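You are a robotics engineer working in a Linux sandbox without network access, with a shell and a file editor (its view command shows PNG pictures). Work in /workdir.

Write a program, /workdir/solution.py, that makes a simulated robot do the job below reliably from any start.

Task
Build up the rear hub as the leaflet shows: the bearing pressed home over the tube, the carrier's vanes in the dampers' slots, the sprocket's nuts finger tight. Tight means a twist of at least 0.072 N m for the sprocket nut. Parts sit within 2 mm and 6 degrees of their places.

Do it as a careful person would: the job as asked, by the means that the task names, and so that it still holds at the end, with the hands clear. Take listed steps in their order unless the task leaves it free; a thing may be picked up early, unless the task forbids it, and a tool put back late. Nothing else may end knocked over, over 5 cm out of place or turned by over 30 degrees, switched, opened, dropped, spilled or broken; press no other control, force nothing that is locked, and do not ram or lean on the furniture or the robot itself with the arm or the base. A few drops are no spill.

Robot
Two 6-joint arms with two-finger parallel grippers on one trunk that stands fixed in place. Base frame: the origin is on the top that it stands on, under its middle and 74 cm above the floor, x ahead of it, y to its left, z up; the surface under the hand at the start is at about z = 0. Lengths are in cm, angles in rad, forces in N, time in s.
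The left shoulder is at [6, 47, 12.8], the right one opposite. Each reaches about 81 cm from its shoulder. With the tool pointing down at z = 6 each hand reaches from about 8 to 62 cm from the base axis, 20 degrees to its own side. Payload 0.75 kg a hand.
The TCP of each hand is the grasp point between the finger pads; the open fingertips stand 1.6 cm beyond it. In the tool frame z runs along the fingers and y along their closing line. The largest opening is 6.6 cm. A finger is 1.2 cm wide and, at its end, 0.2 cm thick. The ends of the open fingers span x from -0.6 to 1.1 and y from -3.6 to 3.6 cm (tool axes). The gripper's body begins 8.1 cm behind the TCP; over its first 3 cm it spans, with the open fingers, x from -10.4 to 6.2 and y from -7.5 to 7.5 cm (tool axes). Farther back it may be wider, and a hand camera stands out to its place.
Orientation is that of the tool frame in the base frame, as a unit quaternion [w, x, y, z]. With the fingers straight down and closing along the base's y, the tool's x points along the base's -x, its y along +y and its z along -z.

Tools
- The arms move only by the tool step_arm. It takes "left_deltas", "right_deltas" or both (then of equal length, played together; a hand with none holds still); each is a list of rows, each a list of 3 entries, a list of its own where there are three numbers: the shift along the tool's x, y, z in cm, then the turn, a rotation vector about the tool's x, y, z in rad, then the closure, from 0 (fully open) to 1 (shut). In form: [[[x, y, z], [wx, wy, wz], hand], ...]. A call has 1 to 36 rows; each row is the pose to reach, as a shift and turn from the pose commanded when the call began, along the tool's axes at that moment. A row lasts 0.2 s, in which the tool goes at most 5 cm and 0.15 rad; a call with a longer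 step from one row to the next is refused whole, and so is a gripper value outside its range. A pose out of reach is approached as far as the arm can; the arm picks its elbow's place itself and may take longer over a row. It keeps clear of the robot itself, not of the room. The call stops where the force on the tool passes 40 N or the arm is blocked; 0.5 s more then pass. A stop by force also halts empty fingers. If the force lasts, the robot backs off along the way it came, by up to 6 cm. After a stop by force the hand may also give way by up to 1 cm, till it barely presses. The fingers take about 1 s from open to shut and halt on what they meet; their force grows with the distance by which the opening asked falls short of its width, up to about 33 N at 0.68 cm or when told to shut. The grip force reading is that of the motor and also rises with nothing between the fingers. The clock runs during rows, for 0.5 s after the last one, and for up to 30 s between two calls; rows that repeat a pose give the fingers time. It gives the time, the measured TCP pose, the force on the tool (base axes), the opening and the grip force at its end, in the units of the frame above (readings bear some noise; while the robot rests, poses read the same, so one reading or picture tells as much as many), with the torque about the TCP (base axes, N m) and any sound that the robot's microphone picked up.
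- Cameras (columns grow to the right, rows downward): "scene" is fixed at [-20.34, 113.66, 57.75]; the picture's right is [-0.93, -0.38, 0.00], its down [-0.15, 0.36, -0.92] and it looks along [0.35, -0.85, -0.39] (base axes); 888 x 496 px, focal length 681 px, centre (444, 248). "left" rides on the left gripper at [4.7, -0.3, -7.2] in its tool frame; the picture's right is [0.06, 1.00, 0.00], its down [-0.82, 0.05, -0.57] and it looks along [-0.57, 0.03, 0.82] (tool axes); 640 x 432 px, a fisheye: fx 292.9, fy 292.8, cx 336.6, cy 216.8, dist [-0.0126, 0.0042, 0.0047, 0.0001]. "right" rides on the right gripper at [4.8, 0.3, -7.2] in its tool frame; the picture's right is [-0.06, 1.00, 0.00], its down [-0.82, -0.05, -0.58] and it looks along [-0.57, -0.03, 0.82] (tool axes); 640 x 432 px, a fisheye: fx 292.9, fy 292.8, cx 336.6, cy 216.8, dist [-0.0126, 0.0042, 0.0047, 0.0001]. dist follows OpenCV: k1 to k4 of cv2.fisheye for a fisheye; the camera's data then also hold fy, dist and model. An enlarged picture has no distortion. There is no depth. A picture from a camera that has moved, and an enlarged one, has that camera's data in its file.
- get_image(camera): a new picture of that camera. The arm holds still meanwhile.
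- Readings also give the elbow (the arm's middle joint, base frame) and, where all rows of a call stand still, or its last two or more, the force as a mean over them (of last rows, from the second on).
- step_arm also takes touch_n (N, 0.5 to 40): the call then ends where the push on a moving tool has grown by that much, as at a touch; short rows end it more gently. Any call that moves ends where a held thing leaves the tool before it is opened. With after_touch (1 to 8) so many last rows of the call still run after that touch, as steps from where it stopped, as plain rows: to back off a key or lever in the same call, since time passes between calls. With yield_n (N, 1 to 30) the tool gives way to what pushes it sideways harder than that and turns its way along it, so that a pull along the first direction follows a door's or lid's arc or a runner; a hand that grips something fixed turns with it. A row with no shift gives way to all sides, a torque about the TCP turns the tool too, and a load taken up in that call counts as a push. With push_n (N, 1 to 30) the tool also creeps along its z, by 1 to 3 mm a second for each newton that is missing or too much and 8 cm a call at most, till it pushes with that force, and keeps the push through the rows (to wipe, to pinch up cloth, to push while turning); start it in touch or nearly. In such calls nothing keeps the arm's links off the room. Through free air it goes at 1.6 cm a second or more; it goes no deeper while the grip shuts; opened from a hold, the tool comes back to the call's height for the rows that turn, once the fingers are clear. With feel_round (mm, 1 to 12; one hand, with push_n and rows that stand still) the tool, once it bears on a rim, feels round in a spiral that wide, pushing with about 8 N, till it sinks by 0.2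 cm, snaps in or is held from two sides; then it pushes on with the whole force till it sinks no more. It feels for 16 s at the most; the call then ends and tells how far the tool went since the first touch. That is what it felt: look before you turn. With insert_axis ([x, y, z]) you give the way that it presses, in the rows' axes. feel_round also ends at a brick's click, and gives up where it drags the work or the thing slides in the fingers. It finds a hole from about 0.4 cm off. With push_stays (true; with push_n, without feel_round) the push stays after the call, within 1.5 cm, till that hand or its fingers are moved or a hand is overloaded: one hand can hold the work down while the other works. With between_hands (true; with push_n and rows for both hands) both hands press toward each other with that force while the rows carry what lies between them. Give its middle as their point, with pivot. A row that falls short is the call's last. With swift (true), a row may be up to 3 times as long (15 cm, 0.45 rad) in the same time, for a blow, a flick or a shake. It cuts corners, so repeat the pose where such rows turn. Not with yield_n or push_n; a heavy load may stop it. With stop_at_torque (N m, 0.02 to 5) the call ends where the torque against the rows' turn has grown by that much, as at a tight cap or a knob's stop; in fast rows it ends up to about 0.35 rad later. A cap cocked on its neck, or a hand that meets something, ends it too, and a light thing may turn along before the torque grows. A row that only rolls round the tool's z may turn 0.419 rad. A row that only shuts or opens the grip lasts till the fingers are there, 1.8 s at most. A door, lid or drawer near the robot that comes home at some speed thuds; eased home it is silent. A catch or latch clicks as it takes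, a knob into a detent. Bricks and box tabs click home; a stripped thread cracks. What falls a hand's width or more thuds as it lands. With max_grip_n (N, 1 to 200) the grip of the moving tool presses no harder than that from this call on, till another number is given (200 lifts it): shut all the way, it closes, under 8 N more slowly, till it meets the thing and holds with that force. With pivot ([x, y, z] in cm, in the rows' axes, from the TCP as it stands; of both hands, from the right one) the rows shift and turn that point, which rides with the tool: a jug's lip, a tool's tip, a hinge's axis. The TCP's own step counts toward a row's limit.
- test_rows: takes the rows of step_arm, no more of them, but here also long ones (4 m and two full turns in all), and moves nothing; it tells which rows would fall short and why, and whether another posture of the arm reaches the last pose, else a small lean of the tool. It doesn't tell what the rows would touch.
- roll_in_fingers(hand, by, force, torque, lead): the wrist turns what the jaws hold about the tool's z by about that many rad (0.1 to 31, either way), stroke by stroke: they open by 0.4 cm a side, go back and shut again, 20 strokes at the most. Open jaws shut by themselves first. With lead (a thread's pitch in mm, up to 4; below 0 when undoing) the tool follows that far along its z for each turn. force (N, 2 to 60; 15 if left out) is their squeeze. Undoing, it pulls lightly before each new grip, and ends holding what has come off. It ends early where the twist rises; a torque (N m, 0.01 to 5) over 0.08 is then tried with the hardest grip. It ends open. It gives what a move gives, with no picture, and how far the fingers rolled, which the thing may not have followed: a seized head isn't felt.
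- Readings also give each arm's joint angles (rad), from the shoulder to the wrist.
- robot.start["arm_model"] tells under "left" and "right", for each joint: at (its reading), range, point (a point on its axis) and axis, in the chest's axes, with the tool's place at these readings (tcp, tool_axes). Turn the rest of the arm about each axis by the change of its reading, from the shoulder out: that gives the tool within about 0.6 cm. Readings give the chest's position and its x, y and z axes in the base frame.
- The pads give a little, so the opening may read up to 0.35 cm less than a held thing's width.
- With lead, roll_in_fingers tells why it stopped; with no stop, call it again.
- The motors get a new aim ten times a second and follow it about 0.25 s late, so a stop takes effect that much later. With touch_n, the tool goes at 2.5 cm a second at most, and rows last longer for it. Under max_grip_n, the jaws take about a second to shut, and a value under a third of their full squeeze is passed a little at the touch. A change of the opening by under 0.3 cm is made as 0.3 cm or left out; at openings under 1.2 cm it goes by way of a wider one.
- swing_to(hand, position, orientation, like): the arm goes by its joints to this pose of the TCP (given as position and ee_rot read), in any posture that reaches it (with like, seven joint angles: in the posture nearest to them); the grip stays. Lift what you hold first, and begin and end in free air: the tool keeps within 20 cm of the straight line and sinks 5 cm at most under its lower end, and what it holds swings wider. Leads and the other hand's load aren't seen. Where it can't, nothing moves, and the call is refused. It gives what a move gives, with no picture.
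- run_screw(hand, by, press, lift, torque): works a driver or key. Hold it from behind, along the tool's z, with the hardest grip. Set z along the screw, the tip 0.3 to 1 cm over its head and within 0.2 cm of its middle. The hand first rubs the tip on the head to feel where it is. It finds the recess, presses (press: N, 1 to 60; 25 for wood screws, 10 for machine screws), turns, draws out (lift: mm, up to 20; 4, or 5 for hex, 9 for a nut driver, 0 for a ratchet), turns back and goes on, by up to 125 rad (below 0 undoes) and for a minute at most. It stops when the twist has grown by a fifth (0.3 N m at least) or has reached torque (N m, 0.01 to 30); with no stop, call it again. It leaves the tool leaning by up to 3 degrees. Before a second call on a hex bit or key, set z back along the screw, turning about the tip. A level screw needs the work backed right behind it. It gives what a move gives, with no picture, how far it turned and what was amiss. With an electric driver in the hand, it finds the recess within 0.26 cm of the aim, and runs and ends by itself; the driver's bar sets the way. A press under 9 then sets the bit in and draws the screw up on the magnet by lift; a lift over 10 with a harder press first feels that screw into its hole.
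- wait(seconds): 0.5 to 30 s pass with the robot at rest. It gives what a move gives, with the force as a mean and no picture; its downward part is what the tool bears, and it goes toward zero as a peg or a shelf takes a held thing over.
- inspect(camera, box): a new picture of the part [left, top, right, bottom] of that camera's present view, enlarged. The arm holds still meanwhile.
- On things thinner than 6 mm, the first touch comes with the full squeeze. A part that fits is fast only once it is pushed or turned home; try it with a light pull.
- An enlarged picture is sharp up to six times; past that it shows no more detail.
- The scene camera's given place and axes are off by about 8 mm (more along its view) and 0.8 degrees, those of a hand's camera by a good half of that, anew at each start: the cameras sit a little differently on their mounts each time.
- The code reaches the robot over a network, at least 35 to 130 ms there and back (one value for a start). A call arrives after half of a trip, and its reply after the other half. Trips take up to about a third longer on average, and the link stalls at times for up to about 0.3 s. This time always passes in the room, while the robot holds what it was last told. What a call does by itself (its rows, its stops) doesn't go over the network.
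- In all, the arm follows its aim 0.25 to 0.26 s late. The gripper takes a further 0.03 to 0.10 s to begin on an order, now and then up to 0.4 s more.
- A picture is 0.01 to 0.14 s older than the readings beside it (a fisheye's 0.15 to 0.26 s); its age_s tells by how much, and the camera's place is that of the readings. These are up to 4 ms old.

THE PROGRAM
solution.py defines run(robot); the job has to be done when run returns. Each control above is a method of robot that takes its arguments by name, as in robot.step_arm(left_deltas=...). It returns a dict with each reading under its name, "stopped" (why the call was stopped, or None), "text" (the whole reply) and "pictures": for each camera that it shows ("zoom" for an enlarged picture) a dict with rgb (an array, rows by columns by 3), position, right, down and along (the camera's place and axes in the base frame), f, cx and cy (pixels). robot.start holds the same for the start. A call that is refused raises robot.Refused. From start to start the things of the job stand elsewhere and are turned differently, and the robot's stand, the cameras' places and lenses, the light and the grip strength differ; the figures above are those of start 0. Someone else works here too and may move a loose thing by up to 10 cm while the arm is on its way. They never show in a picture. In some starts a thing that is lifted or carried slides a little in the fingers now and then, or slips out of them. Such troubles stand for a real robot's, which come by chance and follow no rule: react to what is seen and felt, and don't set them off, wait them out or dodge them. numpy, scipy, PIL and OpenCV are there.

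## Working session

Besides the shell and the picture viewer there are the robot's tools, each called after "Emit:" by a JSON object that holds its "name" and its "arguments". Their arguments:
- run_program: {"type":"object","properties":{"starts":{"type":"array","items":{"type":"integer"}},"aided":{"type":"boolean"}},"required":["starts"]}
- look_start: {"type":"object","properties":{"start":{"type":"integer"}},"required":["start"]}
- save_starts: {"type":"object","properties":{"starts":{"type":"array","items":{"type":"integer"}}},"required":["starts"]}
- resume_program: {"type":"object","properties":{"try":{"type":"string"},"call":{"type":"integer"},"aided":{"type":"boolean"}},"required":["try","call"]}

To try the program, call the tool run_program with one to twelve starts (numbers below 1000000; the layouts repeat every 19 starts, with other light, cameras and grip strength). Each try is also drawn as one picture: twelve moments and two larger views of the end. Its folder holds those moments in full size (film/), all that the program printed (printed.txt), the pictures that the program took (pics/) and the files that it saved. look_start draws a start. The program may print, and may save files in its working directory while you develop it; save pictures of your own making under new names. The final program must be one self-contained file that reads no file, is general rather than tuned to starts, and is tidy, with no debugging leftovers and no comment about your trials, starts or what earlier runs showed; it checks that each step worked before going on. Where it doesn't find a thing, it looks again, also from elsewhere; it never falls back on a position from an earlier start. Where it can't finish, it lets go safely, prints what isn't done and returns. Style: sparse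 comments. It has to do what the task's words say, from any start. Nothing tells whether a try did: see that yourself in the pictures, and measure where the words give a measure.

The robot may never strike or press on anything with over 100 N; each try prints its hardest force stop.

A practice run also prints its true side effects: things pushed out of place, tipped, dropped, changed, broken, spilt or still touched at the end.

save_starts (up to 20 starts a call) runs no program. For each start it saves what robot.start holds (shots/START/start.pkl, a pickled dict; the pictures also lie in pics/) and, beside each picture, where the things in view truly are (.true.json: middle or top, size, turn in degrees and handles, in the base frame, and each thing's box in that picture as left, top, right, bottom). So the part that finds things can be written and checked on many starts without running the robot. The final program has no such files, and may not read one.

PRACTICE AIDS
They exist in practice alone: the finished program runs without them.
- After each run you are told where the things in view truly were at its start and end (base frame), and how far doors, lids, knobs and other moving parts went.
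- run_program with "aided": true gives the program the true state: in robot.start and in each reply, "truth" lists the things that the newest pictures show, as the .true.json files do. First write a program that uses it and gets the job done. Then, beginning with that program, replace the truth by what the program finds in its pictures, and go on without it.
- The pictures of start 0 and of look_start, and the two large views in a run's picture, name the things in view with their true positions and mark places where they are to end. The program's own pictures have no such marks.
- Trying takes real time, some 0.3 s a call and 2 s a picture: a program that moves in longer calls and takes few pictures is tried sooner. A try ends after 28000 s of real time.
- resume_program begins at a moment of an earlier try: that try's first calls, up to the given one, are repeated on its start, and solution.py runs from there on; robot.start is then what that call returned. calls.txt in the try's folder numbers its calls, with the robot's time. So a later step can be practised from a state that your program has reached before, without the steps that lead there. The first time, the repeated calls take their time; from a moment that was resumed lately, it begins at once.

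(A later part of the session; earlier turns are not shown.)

```bash
cd /workdir && cat src/a_geom.py src/b_view.py
```

```text
"""Builds up a rear hub: tube, bearing, four dampers, carrier, sprocket, four nuts. Lengths in cm."""
from collections import Counter
from contextlib import suppress
from functools import cache, cached_property

import cv2
import numpy as np
from scipy import ndimage, sparse
from scipy.optimize import least_squares
from scipy.spatial.transform import Rotation

PI, UP = np.pi, np.array([0.0, 0.0, 1.0])
norm, inv = np.linalg.norm, np.linalg.inv


# ---------------------------------------------------------------- geometry

def rot(vector):
    return cv2.Rodrigues(np.array(vector, float))[0]


def unit(vectors):
    return vectors / (norm(vectors, axis=-1, keepdims=True) + 1e-12)


def tipping(up, most=PI):
    """The shortest turn that takes the z axis to a direction, or so much of it."""
    return rot(unit(np.array([-up[1], up[0] + 1e-9, 0])) * min(np.arctan2(norm(up[:2]), up[2]), most))


def rotvec(R):
    return Rotation.from_matrix(R[:3, :3]).as_rotvec()


def frame(p=(0, 0, 0), R=None):
    T = np.eye(4)
    T[:3, 3] = p
    if R is not None:
        T[:3, :3] = R
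    return T


def upright(x=0.0, y=0.0, z=0.0, yaw=0.0):
    return frame((x, y, z), rot((0, 0, yaw)))


def nudge(d):
    return frame(d[3:], rot(d[:3]))


def offset(A, B):
    """Turn and shift that take frame A to frame B, in A's axes."""
    D = inv(A) @ B
    return np.r_[rotvec(D), D[:3, 3]]


def put(T, points):
    return np.asarray(points, float) @ T[:3, :3].T + T[:3, 3]


def wrap(angle, period=2 * PI):
    return (angle + period / 2) % period - period / 2


def heading(T):
    return np.arctan2(T[1, 0], T[0, 0])


def tilt(T):
    return np.arccos(min(1.0, T[2, 2]))


def levelled(T, z=None):
    return upright(T[0, 3], T[1, 3], T[2, 3] if z is None else z, heading(T))


def apart(A, B):
    return norm(A[:2, 3] - B[:2, 3])


def polar(r, angle):
    return np.array([r * np.cos(angle), r * np.sin(angle)])


def off_segment(points, a, b):
    """How far points of the plane lie from the segment a-b."""
    d = b - a
    t = np.clip(((points - a) * d).sum(-1) / ((d * d).sum(-1) + 1e-9), 0, 1)
    return norm(points - a - t[..., None] * d, axis=-1)


def motions(T):
    """Takes a small turn and shift given in a frame at T to the same motion in the frame that T is given in."""
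    R = T[:3, :3]
    return np.block([[R, np.zeros((3, 3))], [np.cross(T[:3, 3], R.T).T, R]])


def raised(T, dz, along=UP):
    return frame(dz * along) @ T


def at_height(T, z):
    return raised(T, z - T[2, 3])


def turned(T, n):
    return [T @ upright(yaw=2 * PI * k / n) for k in range(n)]


# ---------------------------------------------------------------- shapes of the parts

def arc(r, z, n, centre=(0, 0), span=PI):
    a = ((np.arange(n) + 0.5) / n * 2 - 1) * span
    return np.c_[centre[0] + r * np.cos(a), centre[1] + r * np.sin(a), 0 * a + z, -np.sin(a), np.cos(a), 0 * a]


def drum(r, height, centre=(0, 0)):
    return np.vstack([arc(r, z, 16, centre)[:, :3] for z in (0, height)])


def line(a, b, n):
    a, b = np.array(a, float), np.array(b, float)
    along = a + ((np.arange(n) + 0.5) / n)[:, None] * (b - a)
    return np.c_[along, np.tile((b - a) / norm(b - a), (n, 1))]


def around(edges, n, first=0.0):
    E = np.vstack(edges)
    turns = [rot((0, 0, first + 2 * PI * i / n)) for i in range(n)]
    return [np.c_[E[:, :3] @ R.T, E[:, 3:] @ R.T] for R in turns]


def edge_kind(tangents):
    """Which of eight directions an edge runs in."""
    return np.rint(np.arctan2(tangents[..., 1], tangents[..., 0]) / PI * 8 + 4).astype(int) % 8


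def even_directions(n):
    z, a = 1 - (2 * np.arange(n) + 1) / n, np.arange(n) * PI * (3 - 5 ** 0.5)
    return np.c_[(np.sqrt(1 - z * z) * polar(1, a)).T, z]


DIRECTIONS = even_directions(400)


class Shape:
    """Edge samples (place, tangent), cylinders along z that show by their outline, and maps of the top and the
    underside. Fold 0 is round; a reversible shape is the same upside down."""
    CELL, VOXEL = 0.04, 0.1

    def __init__(self, name, fold, radius, height, edges, top=lambda x, y, r: 0 * r, under=lambda x, y, r: 0 * r,
                 posts=(), turns=1, reversible=False):
        self.name, self.fold, self.radius, self.height, self.reversible = name, fold, radius, height, reversible
        self.middle, self.extent = np.array([0, 0, height / 2]), np.hypot(radius, height / 2)
        self.edges, self.posts, self.grain = np.vstack(edges), posts, max(self.extent / 9, 0.14)
        self.turns = np.arange(turns) * 2 * PI / max(fold, 1) / turns
        self.half = int(radius / self.CELL) + 6
        x, y = np.meshgrid(*[np.arange(-self.half, self.half + 1) * self.CELL] * 2, indexing='ij')
        self.top = cv2.erode(top(x, y, np.hypot(x, y)).astype(np.float32), None)
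        self.under = cv2.dilate(under(x, y, np.hypot(x, y)).astype(np.float32), None)
        plan = self.showing(np.array([0, 0, 60]))
        self.level, self.detail = np.percentile(plan[:, 2], 65), len(plan)

    def samples(self, eye):
        edges = [self.edges]
        for centre, r, z0, z1, n in self.posts:
            d = eye[:2] - centre
            if norm(d) > 1.5 * r:
                for side in (-1, 1):
                    xy = centre + polar(r, np.arctan2(d[1], d[0]) + side * np.arccos(r / norm(d)))
                    edges.append(line((*xy, z0), (*xy, z1), n))
        return np.vstack(edges)

    def contains(self, P, skin=0.0):
        i, j = np.moveaxis(np.clip(np.rint(P[..., :2] / self.CELL).astype(int) + self.half, 0, 2 * self.half), -1, 0)
        return (P[..., 2] < self.top[i, j] - skin) & (P[..., 2] > self.under[i, j] + skin)

    def hides(self, points, eye):
        ray = unit(eye - points)
        faces = ((0, self.height) - points[:, 2:]) / (ray[:, 2:] + 1e-9)
        nearest = ((self.middle - points) * ray).sum(1)
        first = np.maximum(np.maximum(faces.min(1), nearest - self.extent), 0.12)
        last = np.maximum(np.minimum(faces.max(1), nearest + self.extent), first)
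        t = first[:, None] + (last - first)[:, None] * np.linspace(0, 1, 28) ** 1.5
        return self.contains(points[:, None] + ray[:, None] * t[..., None], 0.07).any(1)

    def showing(self, eye):
        E = self.samples(eye)
        return E[~self.hides(E[:, :3], eye)]

    @cached_property
    def aspects(self):
        """For each of the DIRECTIONS, evenly spread samples of the edges that show from there, about the middle."""
        aspects = []
        for direction in DIRECTIONS:
            E, plane = self.showing(self.middle + 25 * direction) - np.r_[self.middle, 0, 0, 0], tipping(direction)[:, :2]
            keys = np.c_[np.rint(E[:, :3] @ plane / self.grain), edge_kind(E[:, 3:] @ plane) // 2]
            distinct = np.unique(keys, axis=0, return_index=True)[1]
            aspects.append(E[distinct[np.linspace(0, len(distinct) - 1, 80).astype(int)]])
        return np.array(aspects)

    @cached_property
    def attitudes(self):
        """Rotations that cover every way the shape can lie."""
        ups = DIRECTIONS[DIRECTIONS[:, 2] > -0.05] if self.reversible else DIRECTIONS
        return np.array([tipping(up) @ rot((0, 0, turn)) for up in ups for turn in self.turns[::1 + (len(self.turns) > 3)]])

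    @cached_property
    def distances(self):
        across, along = (np.arange(-n, n + 1) * self.VOXEL for n in (np.array([self.radius, self.height / 2]) + 0.3) // self.VOXEL)
        solid = self.contains(np.stack(np.meshgrid(across, across, along, indexing='ij'), -1) + self.middle)
        return (ndimage.distance_transform_edt(~solid) - ndimage.distance_transform_edt(solid) + solid - 0.5) * self.VOXEL

    def gap(self, points):
        """How far points lie outside the shape; below zero, inside it."""
        half = np.array(self.distances.shape) // 2
        cells = (points - self.middle) / self.VOXEL
        within = np.clip(cells, -half, half)
        near = ndimage.map_coordinates(self.distances, (within + half).T, order=1)
        beyond = norm(cells - within, axis=1) * self.VOXEL
        return np.where(beyond > 0, np.hypot(near, beyond), near)


BOSS_TOP, SEAT, RIM, POCKET = 7.05, 5.85, 6.0, 4.6
PLATE, STEP, STUD_TOP, BOLT_CIRCLE = 2.3, 3.1, 4.4, 4.5
STUDS = [polar(BOLT_CIRCLE, PI / 4 + k * PI / 2) for k in range(4)]
CARRIER_SEAT, NUT_FLATS, NUT_TRAVEL, THREAD_LEAD, DAMPER_AXIS = 5.4, 1.2, 0.75, 0.125, 3.85
DAMPER_BLOCK = np.array([(-1.36, 0.5), (1.87, 0.5), (1.6, 1.82), (1.03, 3.0), (0.42, 3.8), (-1.83, 1.56)])


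def off_stud(x, y):
    return np.hypot(abs(x) - STUDS[0][0], abs(y) - STUDS[0][1])


def make_hub():
    edges = [arc(6.4, RIM, 72), arc(5.79, RIM, 72), arc(2.4, BOSS_TOP, 40), arc(1.95, BOSS_TOP, 36),
             arc(0.945, 5.7, 24), arc(1.1, SEAT, 16), arc(1.88, SEAT, 20), arc(7.2, 4.41, 72), arc(5.79, POCKET, 40)]
    edges += around([line((2.6, s, 5.94), (5.6, s, 5.94), 8) for s in (-0.245, 0.245)], 4, PI / 4)
    edges += around([arc(0.16, 4.41, 4, (6.82, 0))], 20)

    def relief(x, y, r):
        rib = np.minimum(abs(x - y), abs(x + y)) < 0.35
        return np.select([r < 0.95, r < 1.9, r < 2.4, (r < 5.8) & rib, r < 5.8, r < 6.4, r < 7.2],
                         [1, SEAT, BOSS_TOP, 5.95, POCKET, RIM, 4.4], 0)
    return Shape('hub', 4, 7.2, BOSS_TOP, edges, relief, turns=12)


def make_tube():
    edges = [arc(r, 2.4 + end * z, n) for r, z, n in ((0.595, 2.4, 24), (0.725, 2.4, 16), (0.825, 2.3, 24)) for end in (-1, 1)]
    return Shape('tube', 0, 0.825, 4.8, edges, lambda x, y, r: ((r > 0.6) & (r < 0.825)) * 4.72,
                 posts=[(np.zeros(2), 0.825, 0.2, 4.6, 16)], reversible=True)


def make_bearing():
    rings = ((1.545, 0.6, 48), (0.888, 0.6, 36), (1.84, 0.52, 36), (0.595, 0.51, 20))
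    edges = [arc(r, 0.6 + face * z, n) for r, z, n in rings for face in (-1, 1)]
    return Shape('bearing', 0, 1.85, 1.2, edges, lambda x, y, r: ((r > 0.6) & (r < 1.85)) * 1.15,
                 posts=[(np.zeros(2), 1.84, 0.15, 1.05, 4)], reversible=True)


def make_damper():
    edges = []
    sides = list(zip(DAMPER_BLOCK, np.roll(DAMPER_BLOCK, -1, 0)))
    for flip in ((1, 1), (1, -1)):
        for a, b in sides:
            trim = 0.15 * (b - a) / norm(b - a)
            edges += [line((*(a + trim) * flip, z), (*(b - trim) * flip, z), int(norm(b - a) * 3.5) + 1)
                      for z in ((2.33,) if a[1] == b[1] else (0.06, 2.33))]
            edges.append(line((*a * flip, 0.2), (*a * flip, 2.2), 4))
    edges += [line((x, -0.45, 0.06), (x, 0.45, 0.06), 6) for x in (-1.05, 1.5)]

    def relief(x, y, r):
        block = np.all([(b[0] - a[0]) * (abs(y) - a[1]) > (b[1] - a[1]) * (x - a[0]) for a, b in sides], 0)
        return np.select([block, (abs(y) < 0.6) & (x > -1.05) & (x < 1.5)], [2.35, 0.4], 0)
    return Shape('damper', 1, 3.9, 2.4, edges, relief, turns=48)


def make_carrier():
    edges = [arc(6.4, PLATE - 0.1, 90), arc(6.4, 0.63, 72), arc(2.71, STEP, 32), arc(2.85, PLATE + 0.02, 32),
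             arc(1.7, 4.6, 32), arc(1.8, STEP, 24), arc(0.63, 4.6, 24)]
    edges += [arc(r, z, 12, c) for c in STUDS for r, z in ((0.29, STUD_TOP), (0.39, PLATE))]
    vane = [line((2.95, y, z), (5.25, y, z), 7) for y in (-0.39, 0.39) for z in (0.03, 1.7)]
    vane += [line((x, -0.3, 0.03), (x, 0.3, 0.03), 2) for x in (2.85, 5.35)]
    edges += around(vane, 4) + [arc(5.7, 0.6, 72), arc(5.7, 1.7, 40), arc(0.62, 1.7, 20)]
    posts = [(c, 0.39, PLATE + 0.1, STUD_TOP - 0.15, 9) for c in STUDS] + [(np.zeros(2), 1.8, STEP, 4.5, 5)]

    def relief(x, y, r):
        return np.select([r < 0.63, r < 1.8, r < 2.85, off_stud(x, y) < 0.39, r < 6.4],
                         [2, 4.55, STEP - 0.05, STUD_TOP - 0.05, PLATE - 0.05], 0)

    def under(x, y, r):
        return np.select([(np.minimum(abs(x), abs(y)) < 0.4) & (r > 2.85) & (r < 5.35), r > 5.7], [0, 0.6], 1.7)
    return Shape('carrier', 4, 6.4, 4.6, edges, relief, under, posts, turns=12)


def make_sprocket():
    edges, w = [], 0.417
    for z, n in ((0.6, 2), (0.0, 1)):
        window = [arc(4.03, z, 4 * n, span=w), arc(5.98, z, 6 * n, span=w)]
        window += [line((*polar(4.1, s), z), (*polar(5.9, s), z), 3 * n) for s in (-w, w)]
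        edges += [arc(2.895, z, 24 * n)] + around(window, 4) + [arc(0.455, z, 6 * n, c) for c in STUDS]
    edges += around([line((7.21, 0.29 * s, 0.6), (7.55, 0.11 * s, 0.6), 1) for s in (-1, 1)], 36)
    edges += around([line((6.905, -0.05, 0.6), (6.905, 0.05, 0.6), 1)], 36, PI / 36)

    def relief(x, y, r):
        a = np.arctan2(y, x)
        window = (abs(wrap(a, PI / 2)) < w) & (r > 4.03) & (r < 5.98)
        rim = 6.9 + 0.7 * np.clip(1.15 - abs(wrap(a, PI / 18)) / 0.062, 0, 1)
        return ((r > 2.9) & (r < rim) & ~window & (off_stud(x, y) > 0.455)) * 0.6
    return Shape('sprocket', 4, 7.6, 0.6, edges, relief, turns=20, reversible=True)


def make_nut():
    edges = [arc(0.428, 1.04, 30), arc(0.41, 0, 20), arc(0.845, 0.18, 26), arc(0.845, 0.02, 20)]
    edges += around([line((0.65, -0.32, 1.04), (0.65, 0.32, 1.04), 6), line((0.65, 0.375, 0.3), (0.65, 0.375, 1), 4)], 6)

    def relief(x, y, r):
        return np.select([r < 0.43, r * np.cos(wrap(np.arctan2(y, x), PI / 3)) < 0.65, r < 0.85], [0, 1.05, 0.2], 0)
    return Shape('nut', 6, 0.85, 1.05, edges, relief, turns=3)


def make_leaflet():
    def at(slope, y):
        return -9.65 + 0.5 * slope, y, 0.5 + 0.866 * slope
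    edges = [line(at(s, -21), at(s, 21), 40) for s in (0, 29.7)] + [line(at(0, y), at(29.7, y), 30) for y in (-21, 21)]
    edges += [line(at(s, -20), at(s, 20), 20) for s in (9.7, 18.3)]
    edges += [line(at(1.15, y), at(26.75, y), 15) for y in (-6.65, 6.65)]
    return Shape('leaflet', 1, 1, 26.5, edges)


HUB, TUBE, BEARING, DAMPER = make_hub(), make_tube(), make_bearing(), make_damper()
CARRIER, SPROCKET, NUT, LEAFLET = make_carrier(), make_sprocket(), make_nut(), make_leaflet()
STAND = Shape('stand', 0, 6.8, 2.2, [arc(6.8, 2.2, 8)], lambda x, y, r: (r < 6.8) * 2.2)


# ---------------------------------------------------------------- pictures

class View:
    """One picture. Poses in it are in the camera's frame; `told` is where the camera is said to be."""

    def __init__(self, picture):
        self.rgb = picture['rgb']
        self.size = np.array(self.rgb.shape[1::-1])
        self.f = np.array([picture['f'], picture.get('fy', picture['f'])])
        self.centre = np.array([picture['cx'], picture['cy']]) - 0.5
        self.dist = picture['dist'] if picture.get('model') == 'fisheye' else None
        U, _, V = np.linalg.svd(np.array([picture['right'], picture['down'], picture['along']]).T)
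        self.told = self.pose = frame(picture['position'], U @ V)
        tone = np.sqrt(self.rgb.astype(np.float32))
        self.tone = cv2.GaussianBlur(tone * float(180 / max(np.percentile(tone[::8, ::8], 75), 6)), (0, 0), 0.9)
        self.marked = (cv2.Sobel(self.tone, -1, 1, 0) ** 2 + cv2.Sobel(self.tone, -1, 0, 1) ** 2).sum(2) > 60 ** 2
        self.free = np.ones(self.rgb.shape[:2], np.uint8)
        if self.dist is not None:
            v, u = np.indices(self.free.shape)
            self.free[np.hypot(u - self.centre[0], v - self.centre[1]) > 1.06 * self.f[0]] = 0

    def pixels(self, P):
        if self.dist is None:
            return P[..., :2] / np.maximum(P[..., 2:], 0.1) * self.f + self.centre
        r = norm(P[..., :2], axis=-1, keepdims=True) + 1e-9
        theta = np.minimum(np.arctan2(r, P[..., 2:]), 1.5)
        return P[..., :2] / r * theta * np.polyval([*self.dist[::-1], 1], theta ** 2) * self.f + self.centre

    def rays(self, uv):
        xy = (np.asarray(uv, float) - self.centre) / self.f
        if self.dist is not None:
            r = theta = norm(xy, axis=-1, keepdims=True) + 1e-9
            for _ in range(4):
                theta = r / np.polyval([*self.dist[::-1], 1], theta ** 2)
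            return np.concatenate([xy / r * np.sin(theta), np.cos(theta)], -1)
        return np.concatenate([xy, np.ones_like(xy[..., :1])], -1)

    def shows(self, uv):
        i = np.clip(np.rint(uv).astype(int), 0, self.size - 1)
        return (uv > 3).all(-1) & (uv < self.size - 4).all(-1) & (self.free[i[..., 1], i[..., 0]] > 0)

    def area(self, points, margin=0):
        """The pixels that the hull of these points covers."""
        mask, points = np.zeros_like(self.free), points[points[:, 2] > 0.5]
        if len(points) > 2:
            hull = cv2.convexHull(np.clip(self.pixels(points), -3000, 3000).astype(np.int32))
            cv2.fillConvexPoly(mask, hull, 1)
            cv2.polylines(mask, [hull], True, 1, 2 * margin + 1)
        return mask > 0

    def block(self, points):
        self.free[self.area(points, 3)] = 0

    def rule_out(self, shape, C, others):
        """Masks the edges of a known shape, so that no other can claim them."""
        E = self.unhidden(shape, C, shape.samples(inv(C)[:3, 3]), others)
        dashes = put(C, E[:, None, :3] + E[:, None, 3:] * np.array([[-1], [1]]) * min(0.3, shape.radius / 8))
        cv2.polylines(self.free, np.rint(self.pixels(dashes)).clip(-3000, 3000).astype(np.int32), False, 0, 3)

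    def marks(self, points):
        """How many pixels of sharp edges show within the hull of these points; the bare table has next to none."""
        return int((self.area(points) & self.marked & (self.free > 0)).sum())

    def busy(self, points, radius):
        """Whether sharp edges show within a radius of each of these points of the base frame."""
        P = put(inv(self.pose), points)
        uv = self.pixels(P)
        u, v = np.clip(uv.astype(int), 0, self.size - 1).T
        away = cv2.distanceTransform((~self.marked | (self.free == 0)).astype(np.uint8), cv2.DIST_L2, 3)
        return self.shows(uv) & (away[v, u] * P[:, 2] < radius * self.f[0])

    def clues(self, z, step, least):
        """The squares of a level grid in which the picture shows something."""
        rays = self.rays(np.argwhere(self.marked & (self.free > 0))[:, ::-1]) @ self.pose[:3, :3].T
        rays, eye = rays[rays[:, 2] < -0.6 * norm(rays, axis=1)], self.pose[:3, 3]
        squares = np.rint((eye[:2] + rays[:, :2] * (z - eye[2]) / rays[:, 2:]) / step) @ (1, 1j)
        squares, counts = np.unique(squares, return_counts=True)
        return [(s.real * step, s.imag * step) for s in squares[counts >= least]]

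    @staticmethod
    def unhidden(shape, C, E, others):
        for other, D in [(shape, C), *others]:
            E = E[~other.hides(put(inv(D) @ C, E[:, :3]), inv(D)[:3, 3])]
        return E

    def outline(self, shape, C, others=()):
        """The visible edge samples of a shape at C: places on the shape, pixels, unit normals."""
        E = shape.samples(inv(C)[:3, 3])
        E = self.unhidden(shape, C, E[self.shows(self.pixels(put(C, E[:, :3])))], others)
        uv = self.pixels(put(C, E[:, :3]))
        t = self.pixels(put(C, E[:, :3] + 0.01 * E[:, 3:])) - uv
        t /= norm(t, axis=1)[:, None] + 1e-12
        return E[:, :3], uv, t[:, ::-1] * (-1, 1)

    def edges(self, uv, normal, reach):
        """For each sample, how far along its normal the likeliest edge lies, and how strong it is."""
        k = np.arange(-int(2 * reach + 2), int(2 * reach + 2) + 1.0)
        profile = 0
        for side in (-1.5, 0, 1.5):
            q = uv[:, None] + normal[:, None] * k[:, None] + side * normal[:, None, ::-1] * (1, -1)
            profile = profile + cv2.remap(self.tone, q.astype(np.float32), None, cv2.INTER_LINEAR,
                                          borderMode=cv2.BORDER_REPLICATE) / 3
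        g = norm(profile[:, 2:] - profile[:, :-2], axis=2)
        a, b, c, k = g[:, :-2], g[:, 1:-1], g[:, 2:], k[2:-2]
        merit = np.minimum(b, 25) ** 0.7 * ((b > a) & (b >= c)) * np.exp(-0.5 * (k / reach) ** 2)
        i, j = np.arange(len(g)), merit.argmax(1)
        a, b, c = a[i, j], b[i, j], c[i, j]
        shift = k[j] + np.clip(0.5 * (a - c) / np.minimum(a - 2 * b + c, -1e-6), -1, 1)
        return shift, np.clip((b - 3) / 9, 0, 1) * (merit[i, j] > 0)

    def measure(self, shape, C, others, reach):
        """For each sample that shows: how it moves with a turn and shift of the shape, and its edge's offset and strength."""
        P, uv, normal = self.outline(shape, C, others)
        if not len(P):
            return np.zeros((0, 8))
        g = np.stack([((self.pixels(put(C, P + 0.01 * e)) - uv) * normal).sum(1) / 0.01 for e in np.eye(3)], 1)
        return np.column_stack([np.cross(P, g), g, *self.edges(uv, normal, reach)])

    def fit(self, shape, C, sigma, others=(), reaches=(7, 5, 3, 2, 1.5)):
        return settle(lambda D, reach: self.measure(shape, D, others, reach), C, sigma, reaches)

    def seek(self, shape, C, spread, turns=(0.0,), others=(), count=2):
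        """The likeliest poses within `spread` of C, found by sliding the outline over the picture seen square on."""
        eye = inv(C)[:3, 3]
        cell = max(min(0.2, shape.radius / 11), norm(eye) / self.f[0], spread / 170)
        n, outlines = int(np.ceil(spread / cell)), []
        for turn in turns:
            T = upright(yaw=turn)
            E = self.unhidden(shape, C @ T, shape.samples(put(inv(T), eye)), others)
            ends = [put(T, P) - eye for P in (E[:, :3], E[:, :3] + 0.01 * E[:, 3:])]
            a, b = (eye[:2] + P[:, :2] * (shape.level - eye[2]) / np.minimum(P[:, 2:], -1) for P in ends)
            near = norm(a, axis=1) < shape.radius + 2 * shape.height + 3
            outlines.append(np.c_[edge_kind(b - a), np.rint(a / cell).astype(int)][near])
        m = max(abs(outline[:, 1:]).max(initial=1) for outline in outlines)
        maps = self.edge_maps(C @ upright(z=shape.level), cell, n + m)
        votes = np.zeros((len(turns), 2 * n + 1, 2 * n + 1), np.float32)
        for tally, outline in zip(votes, outlines):
            for kind, u, v in outline + (0, m, m):
                tally += maps[kind, v:v + 2 * n + 1, u:u + 2 * n + 1]
            tally /= len(outline) + 5
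        best, found = votes.max(0), []
        for _ in range(count):
            v, u = np.unravel_index(best.argmax(), best.shape)
            found.append(C @ upright((u - n) * cell, (v - n) * cell, 0, turns[votes[:, v, u].argmax()]))
            cv2.circle(best, (int(u), int(v)), max(3, int(min(spread / 5, shape.radius / 2) / cell)), -1e6, -1)
        return found

    def votes(self, shape, spots):
        """How well the edges of a shape show, for each of its attitudes (rows) and each spot for its middle (columns)."""
        spots = put(inv(self.pose), spots)
        centre = (spots.min(0) + spots.max(0)) / 2
        C, distance = frame(centre, tipping(-centre)), norm(centre)

        def cells(P):
            return np.rint(P[..., :2] / (1 - P[..., 2:] / distance) / shape.grain).astype(int)
        R = (self.pose @ C)[:3, :3].T @ shape.attitudes
        E = shape.aspects[(R[:, 2] @ DIRECTIONS.T).argmax(1)]
        outlines, along = cells(E[..., :3] @ R.transpose(0, 2, 1)), E[..., 3:] @ R.transpose(0, 2, 1)
        places, which = np.unique(cells(put(inv(C), spots)), axis=0, return_inverse=True)
        m, n = abs(outlines).max(), abs(places).max()
        maps = self.edge_maps(C, shape.grain, n + m, 3)
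        patches = np.array([maps[:, v:v + 2 * m + 1, u:u + 2 * m + 1].ravel() for u, v in places + n], np.float32)
        index = np.ravel_multi_index((edge_kind(along), outlines[..., 1] + m, outlines[..., 0] + m), (8, 2 * m + 1, 2 * m + 1))
        picks = sparse.csr_matrix((np.ones(index.size, np.float32), index.ravel(), np.arange(len(R) + 1) * index.shape[1]),
                                  (len(R), patches.shape[1]))
        return (picks @ patches.T)[:, which.ravel()] / index.shape[1]

    def edge_maps(self, C, cell, n, fine=1):
        """How clearly an edge of each of eight directions shows, over a square of the plane of C."""
        size = (2 * n + 1) * fine
        steps = (np.arange(2 * size) + 0.5 - size) * cell / fine / 2
        uv = self.pixels(C[:3, 3] + steps[:, None, None] * C[:3, 1] + steps[:, None] * C[:3, 0]).astype(np.float32)
        flat, free = (cv2.resize(cv2.remap(image, uv, None, cv2.INTER_LINEAR), (size, size), interpolation=cv2.INTER_AREA)
                      for image in (self.tone, self.free.astype(np.float32)))
        gx, gy = cv2.Sobel(flat, -1, 1, 0) / 8, cv2.Sobel(flat, -1, 0, 1) / 8
        xx, xy, yy = (gx * gx).sum(2), (gx * gy).sum(2), (gy * gy).sum(2)
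        power = np.array([xx * c * c + 2 * xy * c * s + yy * s * s for c, s in polar(1, np.arange(8) * PI / 8).T.tolist()])
        top = power.max(0) + 1e-6
        maps = (power / top) ** 2 / (1 + 5 / np.sqrt(top)) * (free > 0.99)
        maps = maps.reshape(8, 2 * n + 1, fine, 2 * n + 1, fine).max((2, 4))
        return np.array([cv2.GaussianBlur(m, (0, 0), 0.7) for m in maps - 0.7 * maps.mean(0)])


class Match:
    def __init__(self, pose, score, samples, info):
        self.pose, self.score, self.samples, self.info = pose, score, samples, info


def settle(measure, expected, sigma, reaches):
    """Settles a shape's edges on those of the pictures, with `expected` +- `sigma` as what is known before."""
    sigma = np.diag(sigma) if np.ndim(sigma) == 1 else sigma
    pose, prior = expected, inv(sigma @ sigma.T)
    for reach in reaches:
        rows = measure(pose, reach)
        if len(rows) < 12:
            return Match(pose, 0.0, 0, prior * 0)
        J, shift, strength, step, known = rows[:, :6], rows[:, 6], rows[:, 7], np.zeros(6), offset(pose, expected)
        for scale in (1.0, 0.6, 0.35, 0.3):
            w = strength / (1 + ((shift - J @ step) / (scale * reach)) ** 2) / (0.25 + 0.004 * len(rows))
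            info = J.T @ (J * w[:, None])
            step = np.linalg.solve(info + prior, J.T @ (w * shift) + prior @ known)
        pose = pose @ nudge(step)
    agree = strength * np.exp(-0.5 * ((shift - J @ step) / 0.9) ** 2)
    return Match(pose, float(agree.mean()), len(rows), info)
```

```bash
cd /workdir && cat src/c_kin.py src/d_arm.py src/e_cal.py
```

```text
# ---------------------------------------------------------------- the arms
# A "hand" frame has its origin between the fingertips, z up along the fingers, x away from the camera.

TIP = frame((0, 0, 1.6), np.diag([-1.0, 1.0, -1.0]))


def about_y(a):
    c, s = np.cos(a), np.sin(a)
    return np.array([[c, 0, s], [0, 1, 0], [-s, 0, c]])


def about_z(a):
    c, s = np.cos(a), np.sin(a)
    return np.array([[c, -s, 0], [s, c, 0], [0, 0, 1]])


def leaning(angle, towards=0.0):
    """The fingers point that far from straight down, towards a heading."""
    return frame(R=about_z(towards) @ about_y(-angle) @ about_z(-towards))


def finger_edges(width):
    edges = []
    for s in (-1, 1):
        y = width / 2 - 0.01
        edges += [line((-0.72, s * y, 0), (0.08, s * y, 0), 10),
                  line((0.216, s * (y + 0.01), 0.1), (1.453, s * (y + 0.357), 3.5), 24),
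                  line((-0.861, s * (y + 0.259), 0.2), (-1.323, s * (y + 1.273), 2.5), 20)]
    return Shape('fingers', 1, 1.5, 0.0, edges)


def finger_body(width, side):
    corners = [(-0.9, 0, 0), (0.2, 0, 0), (-0.9, 0.2, 0), (0.2, 0.2, 0), (2.2, 0.55, 5.5), (-1.3, 0.3, 2.5),
               (-1.4, 1.35, 2.5), (-1.9, 2.9, 5.5), (-1.9, 0.55, 5.5), (2.2, 3.5, 5.5)]
    return (np.array(corners) + (0, width / 2, 0)) * (1, side, 1)


class Linkage:
    """Joints: waist, upper arm from upright, elbow, forearm roll, wrist bend, wrist roll."""
    LOW = np.array([-2.9, -1.2, 0.5, -1.5, 0.25, -2.85])
    HIGH = np.array([2.9, 1.35, 2.85, 1.5, 2.13, 2.85])

    def __init__(self, model, chest):
        points = np.array(model['point'])
        self.shoulder = points[1] + chest
        self.upper, self.fore = norm(points[3] - points[1]), norm(points[5] - points[3])
        self.palm = norm(model['tcp'] - points[5]) + TIP[2, 3]

    def hand(self, q):
        waist = about_z(q[0])
        fore = waist @ about_y(q[1] + q[2])
        R = fore @ about_z(q[3]) @ about_y(q[4]) @ about_z(q[5])
        p = self.upper * (waist @ about_y(q[1]))[:, 2] + self.fore * fore[:, 2] + self.palm * R[:, 2]
        return frame(self.shoulder + p, R @ TIP[:3, :3])

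    def joints(self, H):
        w = H[:3, 3] + self.palm * H[:3, 2] - self.shoulder
        a, b = self.upper, self.fore
        elbow = np.arccos(np.clip((w @ w - a * a - b * b) / (2 * a * b), -1, 1))
        waist = np.arctan2(w[1], w[0])
        upper = np.arctan2(norm(w[:2]), w[2]) - np.arctan2(b * np.sin(elbow), a + b * np.cos(elbow))
        R = (about_z(waist) @ about_y(upper + elbow)).T @ H[:3, :3] @ TIP[:3, :3]
        return np.array([waist, upper, elbow, np.arctan2(R[1, 2], R[0, 2]), np.arccos(np.clip(R[2, 2], -1, 1)),
                         np.arctan2(R[2, 1], -R[2, 0])])

    def course(self, H):
        """Bearing, range and height from the shoulder, then lean and twist: blends of these stay in reach."""
        d = H[:3, 3] - self.shoulder
        bearing = np.arctan2(d[1], d[0])
        R = about_z(-bearing) @ H[:3, :3]
        lean = np.array([-R[1, 2], R[0, 2], 0]) / np.sinc(tilt(R) / PI)
        return np.array([bearing, norm(d[:2]), d[2], lean[0], lean[1], heading(rot(-lean) @ R)])

    def on_course(self, c):
        return frame(self.shoulder + (*polar(c[1], c[0]), c[2]), about_z(c[0]) @ rot((c[3], c[4], 0)) @ about_z(c[5]))


class Hitch(Exception):
    """Something didn't go as planned, and the step has to be tried afresh."""


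class Unclear(Hitch):
    """A picture doesn't show how a part sits in the fingers."""


class Missing(Hitch):
    """A search of the whole table has not found a part."""


class Arm:
    """One arm, steered by where its hand truly is: the joints' zero errors and their play are allowed for."""
    PLAY = np.array([2.5, 12, 7.5, 2, 2, 2]) / 1000
    STIFFNESS = np.array([400, 370, 250, 100, 100, 100])
    OPEN = 6.6

    def __init__(self, robot, side):
        self.robot, self.side = robot, side
        self.links = Linkage(robot.start['arm_model'][side], robot.start['chest position'])
        self.zero, self.slack, self.closure = np.zeros(6), np.zeros(6), 0.0
        self.load = self.grip = self.held = None
        self.parked, self.sounds = False, ''
        self.note(robot.start)
        self.lens = View(robot.start['pictures'][side])
        self.mount = self.nominal_mount = inv(self.hand) @ self.lens.told
        self.finger_matches = []

    def note(self, reply):
        w, x, y, z = reply[self.side + '_ee_rot']
        tool = frame(reply[self.side + '_position'], Rotation.from_quat([x, y, z, w]).as_matrix())
        self.q = self.links.joints(tool @ TIP)
        self.width, self.push = reply[self.side + '_width'], reply[self.side + '_contact_force'][2]
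        self.twist, self.stopped = reply[self.side + '_moment'][2], reply.get('stopped')
        self.sounds += str(reply.get('heard') or '')

    @property
    def hand(self):
        return self.links.hand(self.q + self.zero)

    @property
    def height(self):
        return self.hand[2, 3]

    @property
    def hold(self):
        """The grip as it is now, with any sliding of the load."""
        return Grip(inv(self.held), self.grip.width, self.grip.opening)

    def camera(self, q):
        return self.links.hand(q + self.zero) @ self.mount

    def reaches(self, H):
        q = self.links.joints(H) - self.zero
        return bool(((q > self.links.LOW) & (q < self.links.HIGH)).all())

    def bearing(self, T):
        return np.arctan2(*(T[:2, 3] - self.links.shoulder[:2])[::-1])

    def span(self, T):
        return norm(T[:2, 3] - self.links.shoulder[:2])

    def aloft(self, inward, span, lean=0.0):
        """A pose high over the table, swung that far from straight ahead towards the other arm."""
        return self.links.on_course([-np.sign(self.links.shoulder[1]) * inward, span, 11.5, 0, -lean, 0])

    def path(self, start, goal, pace):
        a, b = self.links.course(start), self.links.course(goal)
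        d = b - a
        travel = norm([d[0] * max(a[1], b[1]), d[1], d[2]])
        turn = norm(d[3:5]) + abs(d[0] + d[5])
        n = max(travel / pace, turn / 0.13)
        ramp = np.r_[0.35, 0.7] if n > 3 else np.zeros(0)
        steps = np.r_[ramp, np.ones(int(np.ceil(max(n - 2 * ramp.sum(), 1)))), ramp[::-1]]
        return [self.links.on_course(a + d * t) for t in np.cumsum(steps) / steps.sum()]

    def send(self, rows, may_stop=False, **options):
        rows = [[list(map(float, r[3:])), list(map(float, r[:3])), float(self.closure)] for r in rows]
        self.note(self.robot.step_arm(**{self.side + '_deltas': rows}, **options))
        if self.stopped:
            self.slack = np.zeros(6)
        if self.load and self.width < max(self.grip.width - 0.6, self.grip.width / 2):
            lost, self.load = self.load, None
            lost.lose(self.hand @ self.held)
            raise Hitch(f'the {lost.shape.name} slipped out of the fingers')
        if self.stopped and not may_stop:
            raise Hitch(self.stopped)

    def follow(self, poses, hold=1):
        """Plays hand poses as rows, each joint being led by its play in the direction that it moves."""
        poses = list(poses)
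        while poses:
            before = latest = self.q
            slack, rows = self.slack, []
            origin = last = self.links.hand(before + slack) @ TIP
            while poses and len(rows) < 28:
                aim = self.links.joints(poses.pop(0)) - self.zero
                moves = abs(aim - latest) > self.PLAY / 5 + 0.0005
                slack, latest = np.where(moves, np.sign(aim - latest) * self.PLAY, slack), np.where(moves, aim, latest)
                step = offset(last, self.links.hand(aim + slack) @ TIP)
                n = int(max(norm(step[:3]) / 0.145, norm(step[3:]) / 4.7)) + 1
                rows += [offset(origin, last @ nudge(step * (k + 1) / n)) for k in range(n)]
                last = last @ nudge(step)
            self.send((rows + rows[-1:] * hold)[:36])
            moved = abs(self.q - before) > 0.003
            self.slack = np.where(moved, slack, np.clip(aim + slack - self.q, -self.PLAY, self.PLAY))

    def move(self, *goals, pace=4.0, hold=1):
        poses = [self.hand]
        for goal in goals:
            poses += self.path(poses[-1], goal, pace)
        self.follow(poses[1:], hold)

    def rise(self, dz, pace=1.5, along=UP):
        self.move(raised(self.hand, dz, along), pace=pace)

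    def line_up(self, goal, point=(0, 0, 0), along=UP):
        """Comes down to just over the goal, so that every large joint ends turning one way, and trims the rest."""
        self.move(frame((*polar(0.65, self.bearing(goal) + PI / 2), 0)) @ raised(goal, 2.6, along), pace=3, hold=0)
        self.move(raised(goal, 1.7, along), raised(goal, 0.7, along), pace=0.5)
        for trims in range(7):
            H = self.hand
            here = put(H, point)
            over = here[2] - put(goal, point)[2]
            miss = put(raised(goal, over, along), point) - here
            if norm(miss) < 0.05 and over < 0.45 or trims == 6:
                break
            bend = np.clip(miss[:2] @ polar(1, self.bearing(H)), -0.15, 0.15) / self.links.palm
            trimmed = frame(here + miss) @ leaning(bend, self.bearing(H)) @ frame(-here) @ H
            self.move(raised(trimmed, -0.4 * max(over, 0), along), pace=0.5)
        if norm(miss) > 0.25:
            raise Hitch('the hand does not get to its place')

    def lower(self, z, step=0.45, along=UP):
        """Goes down to a height in short steps, and stops early where it touches something."""
        least = self.push
        for _ in range(int((self.height - z) / step) + 6):
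            left = self.height - z
            if left < 0.08 or self.push > least + 3.5:
                return
            least = min(least + 0.7, self.push)
            self.rise(-min(step, left - 0.1 * (left > 0.4)), 0.4, along)

    def bear(self, force, rows):
        """Leads the joints by as much as they give under a straight downward push of this force."""
        before, slack, tip = self.q, self.slack, self.links.hand(self.q)[2, 3]
        levers = np.array([tip - self.links.hand(before + 1e-4 * e)[2, 3] for e in np.eye(6)]) * 100
        lead = force * levers / self.STIFFNESS
        origin = self.links.hand(before + slack) @ TIP
        aims = [before + slack + (lead - slack) * min(k / rows, 1) for k in range(1, rows + 3)]
        self.send([offset(origin, self.links.hand(aim) @ TIP) for aim in aims], may_stop=True)
        if not self.stopped:
            self.slack = lead + before - self.q

    def drag(self, goal):
        """Works the hand level to a place, against the friction of what it grips, and lets go."""
        for _ in range(3):
            H = self.hand
            rest = (goal - H)[:3, 3] * (1, 1, 0)
            if norm(rest) < 0.5:
                break
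            parts = np.linspace(0, 1, min(int(norm(rest) / 0.7) + 2, 35))
            aims = [self.links.joints(frame(t * rest) @ H) - self.zero + self.slack for t in (*parts[1:], 1)]
            origin = self.links.hand(self.q + self.slack) @ TIP
            self.send([offset(origin, self.links.hand(aim) @ TIP) for aim in aims])
            self.slack = aims[-1] - self.q
        before = self.q
        self.jaws(self.grip.opening)
        self.slack += before - self.q
        self.bear(0, 3)

    def ease(self, goal):
        """Takes the weight of what the hand grips, sets it down at a pose close by, and lets go."""
        self.bear(-6.5, 3)
        self.slack = np.zeros(6)
        for _ in range(3):
            self.move(raised(goal, 0.22), pace=0.5)
            if apart(goal, self.hand) < 0.05:
                break
        self.move(goal, pace=0.5)
        self.jaws(self.grip.opening)

    def feel_round(self):
        """Bearing lightly on a rim, circles till the held part sinks."""
        down = -(self.hand @ TIP)[2, :3]
        self.send([np.zeros(6)] * 2, may_stop=True, push_n=5, feel_round=3, insert_axis=down.tolist())

    def roll(self, angle, pace, **options):
        n = int(abs(angle) / pace) + 1
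        self.send([np.r_[0, 0, angle * min(k / n, 1), 0, 0, 0] for k in range(1, n + 3)], **options)

    def set_opening(self, width):
        self.closure = np.clip(1 - width / self.OPEN, 0, 1)

    def jaws(self, width):
        self.set_opening(width)
        self.send([np.zeros(6)])

    def look(self, points=None, box=(176, 0, 496, 320)):
        """An enlarged picture, of these places if any are given, with the fingers masked."""
        if points is not None:
            uv = self.lens.pixels(put(inv(self.camera(self.q)), points))
            low, high = uv.min(0), uv.max(0)
            half = np.clip((high - low).max() / 2, 54, 214)
            middle = np.clip((low + high) / 2, half, self.lens.size - half)
            box = [*(middle - half), *(middle + half)]
        view = View(self.robot.inspect(camera=self.side, box=[int(v) for v in box])['pictures']['zoom'])
        view.arm, view.q, view.pose = self, self.q, self.camera(self.q)
        view.load = self.load and (self.load.shape, inv(self.mount) @ self.held)
        for side in (-1, 1) if self.finger_matches else ():
            view.block(put(inv(self.mount), finger_body(self.width, side)))
        return view

    def find_mount(self):
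        """Finds how the camera sits on the hand from pictures of the fingers."""
        views = []
        for width in (1.0, 3.6, self.OPEN):
            self.jaws(width)
            views.append((self.look(box=(186, 70, 486, 370)), finger_edges(self.width)))
        view, shape = views[1]
        starts = [C for depth in (-1.4, -0.7, 0, 0.7, 1.4)
                  for C in view.seek(shape, frame((0, 0, depth)) @ inv(self.nominal_mount), 1.6)]
        tries = [[v.fit(s, C, [0.015] * 3 + [0.5] * 3, reaches=(12, 8, 5, 3, 2, 1.5)) for v, s in views]
                 for C in starts]
        best = max(tries, key=lambda matches: sum(m.score for m in matches))
        if min(m.score for m in best) < 0.45:
            raise Hitch('the fingers do not show clearly')
        info = sum(m.info for m in best) + np.diag([4e3] * 3 + [1] * 3)
        pull = sum(m.info @ offset(best[1].pose, m.pose) for m in best)
        self.mount, self.finger_matches = inv(best[1].pose @ nudge(np.linalg.solve(info, pull))), best


def weight(info, turn, shift):
    """Root of a match's information, capped by what the shapes and the arm's model are good for."""
    covariance = inv(info + 1e-6 * np.eye(6)) + np.diag([turn ** 2] * 3 + [shift ** 2] * 3)
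    return np.linalg.cholesky(inv(covariance)).T


def calibrate(arms, sightings):
    """Finds the joints' zero errors and the cameras' mounts from (view, thing, match) of things at rest.

    Returns the sightings that agree with the result."""
    things = list({id(t): t for _, t, _ in sightings}.values())
    rests = [t.pose for t in things]
    usual = np.r_[0.012, 0.005, 0.005, 0.045, 0.045, 0.045, [0.009] * 3, 0.5, 0.5, 1.0]
    weights = [weight(m.info, 0.002, 0.03) for _, _, m in sightings]
    finger_weights = [[weight(m.info, 0.003, 0.03) for m in arm.finger_matches] for arm in arms]

    def misfit(x):
        out = []
        for arm, own, roots in zip(arms, x[:12 * len(arms)].reshape(-1, 12), finger_weights):
            arm.zero, arm.mount = own[:6], arm.nominal_mount @ nudge(own[6:])
            out += [own / usual] + [W @ offset(m.pose, inv(arm.mount)) for m, W in zip(arm.finger_matches, roots)]
        for thing, rest, own in zip(things, rests, x[12 * len(arms):].reshape(-1, 3)):
            thing.pose = rest @ upright(own[0], own[1], 0, own[2])
        for (view, thing, match), W in zip(sightings, weights):
            miss = offset(match.pose, inv(view.arm.camera(view.q)) @ thing.pose)
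            miss[2] = wrap(miss[2], 2 * PI / thing.shape.fold)
            out.append(W @ miss)
        return np.concatenate(out)

    x = np.concatenate([np.r_[arm.zero, offset(arm.nominal_mount, arm.mount)] for arm in arms]
                       + [np.zeros(3 * len(things))])
    x = least_squares(misfit, x, loss='soft_l1', x_scale='jac', max_nfev=25).x
    x = least_squares(misfit, x, loss='cauchy', f_scale=2.5, x_scale='jac', max_nfev=15).x
    misses = norm(misfit(x)[-6 * len(sightings):].reshape(-1, 6), axis=1)
    return [sighting for sighting, miss in zip(sightings, misses) if miss < 9]
```

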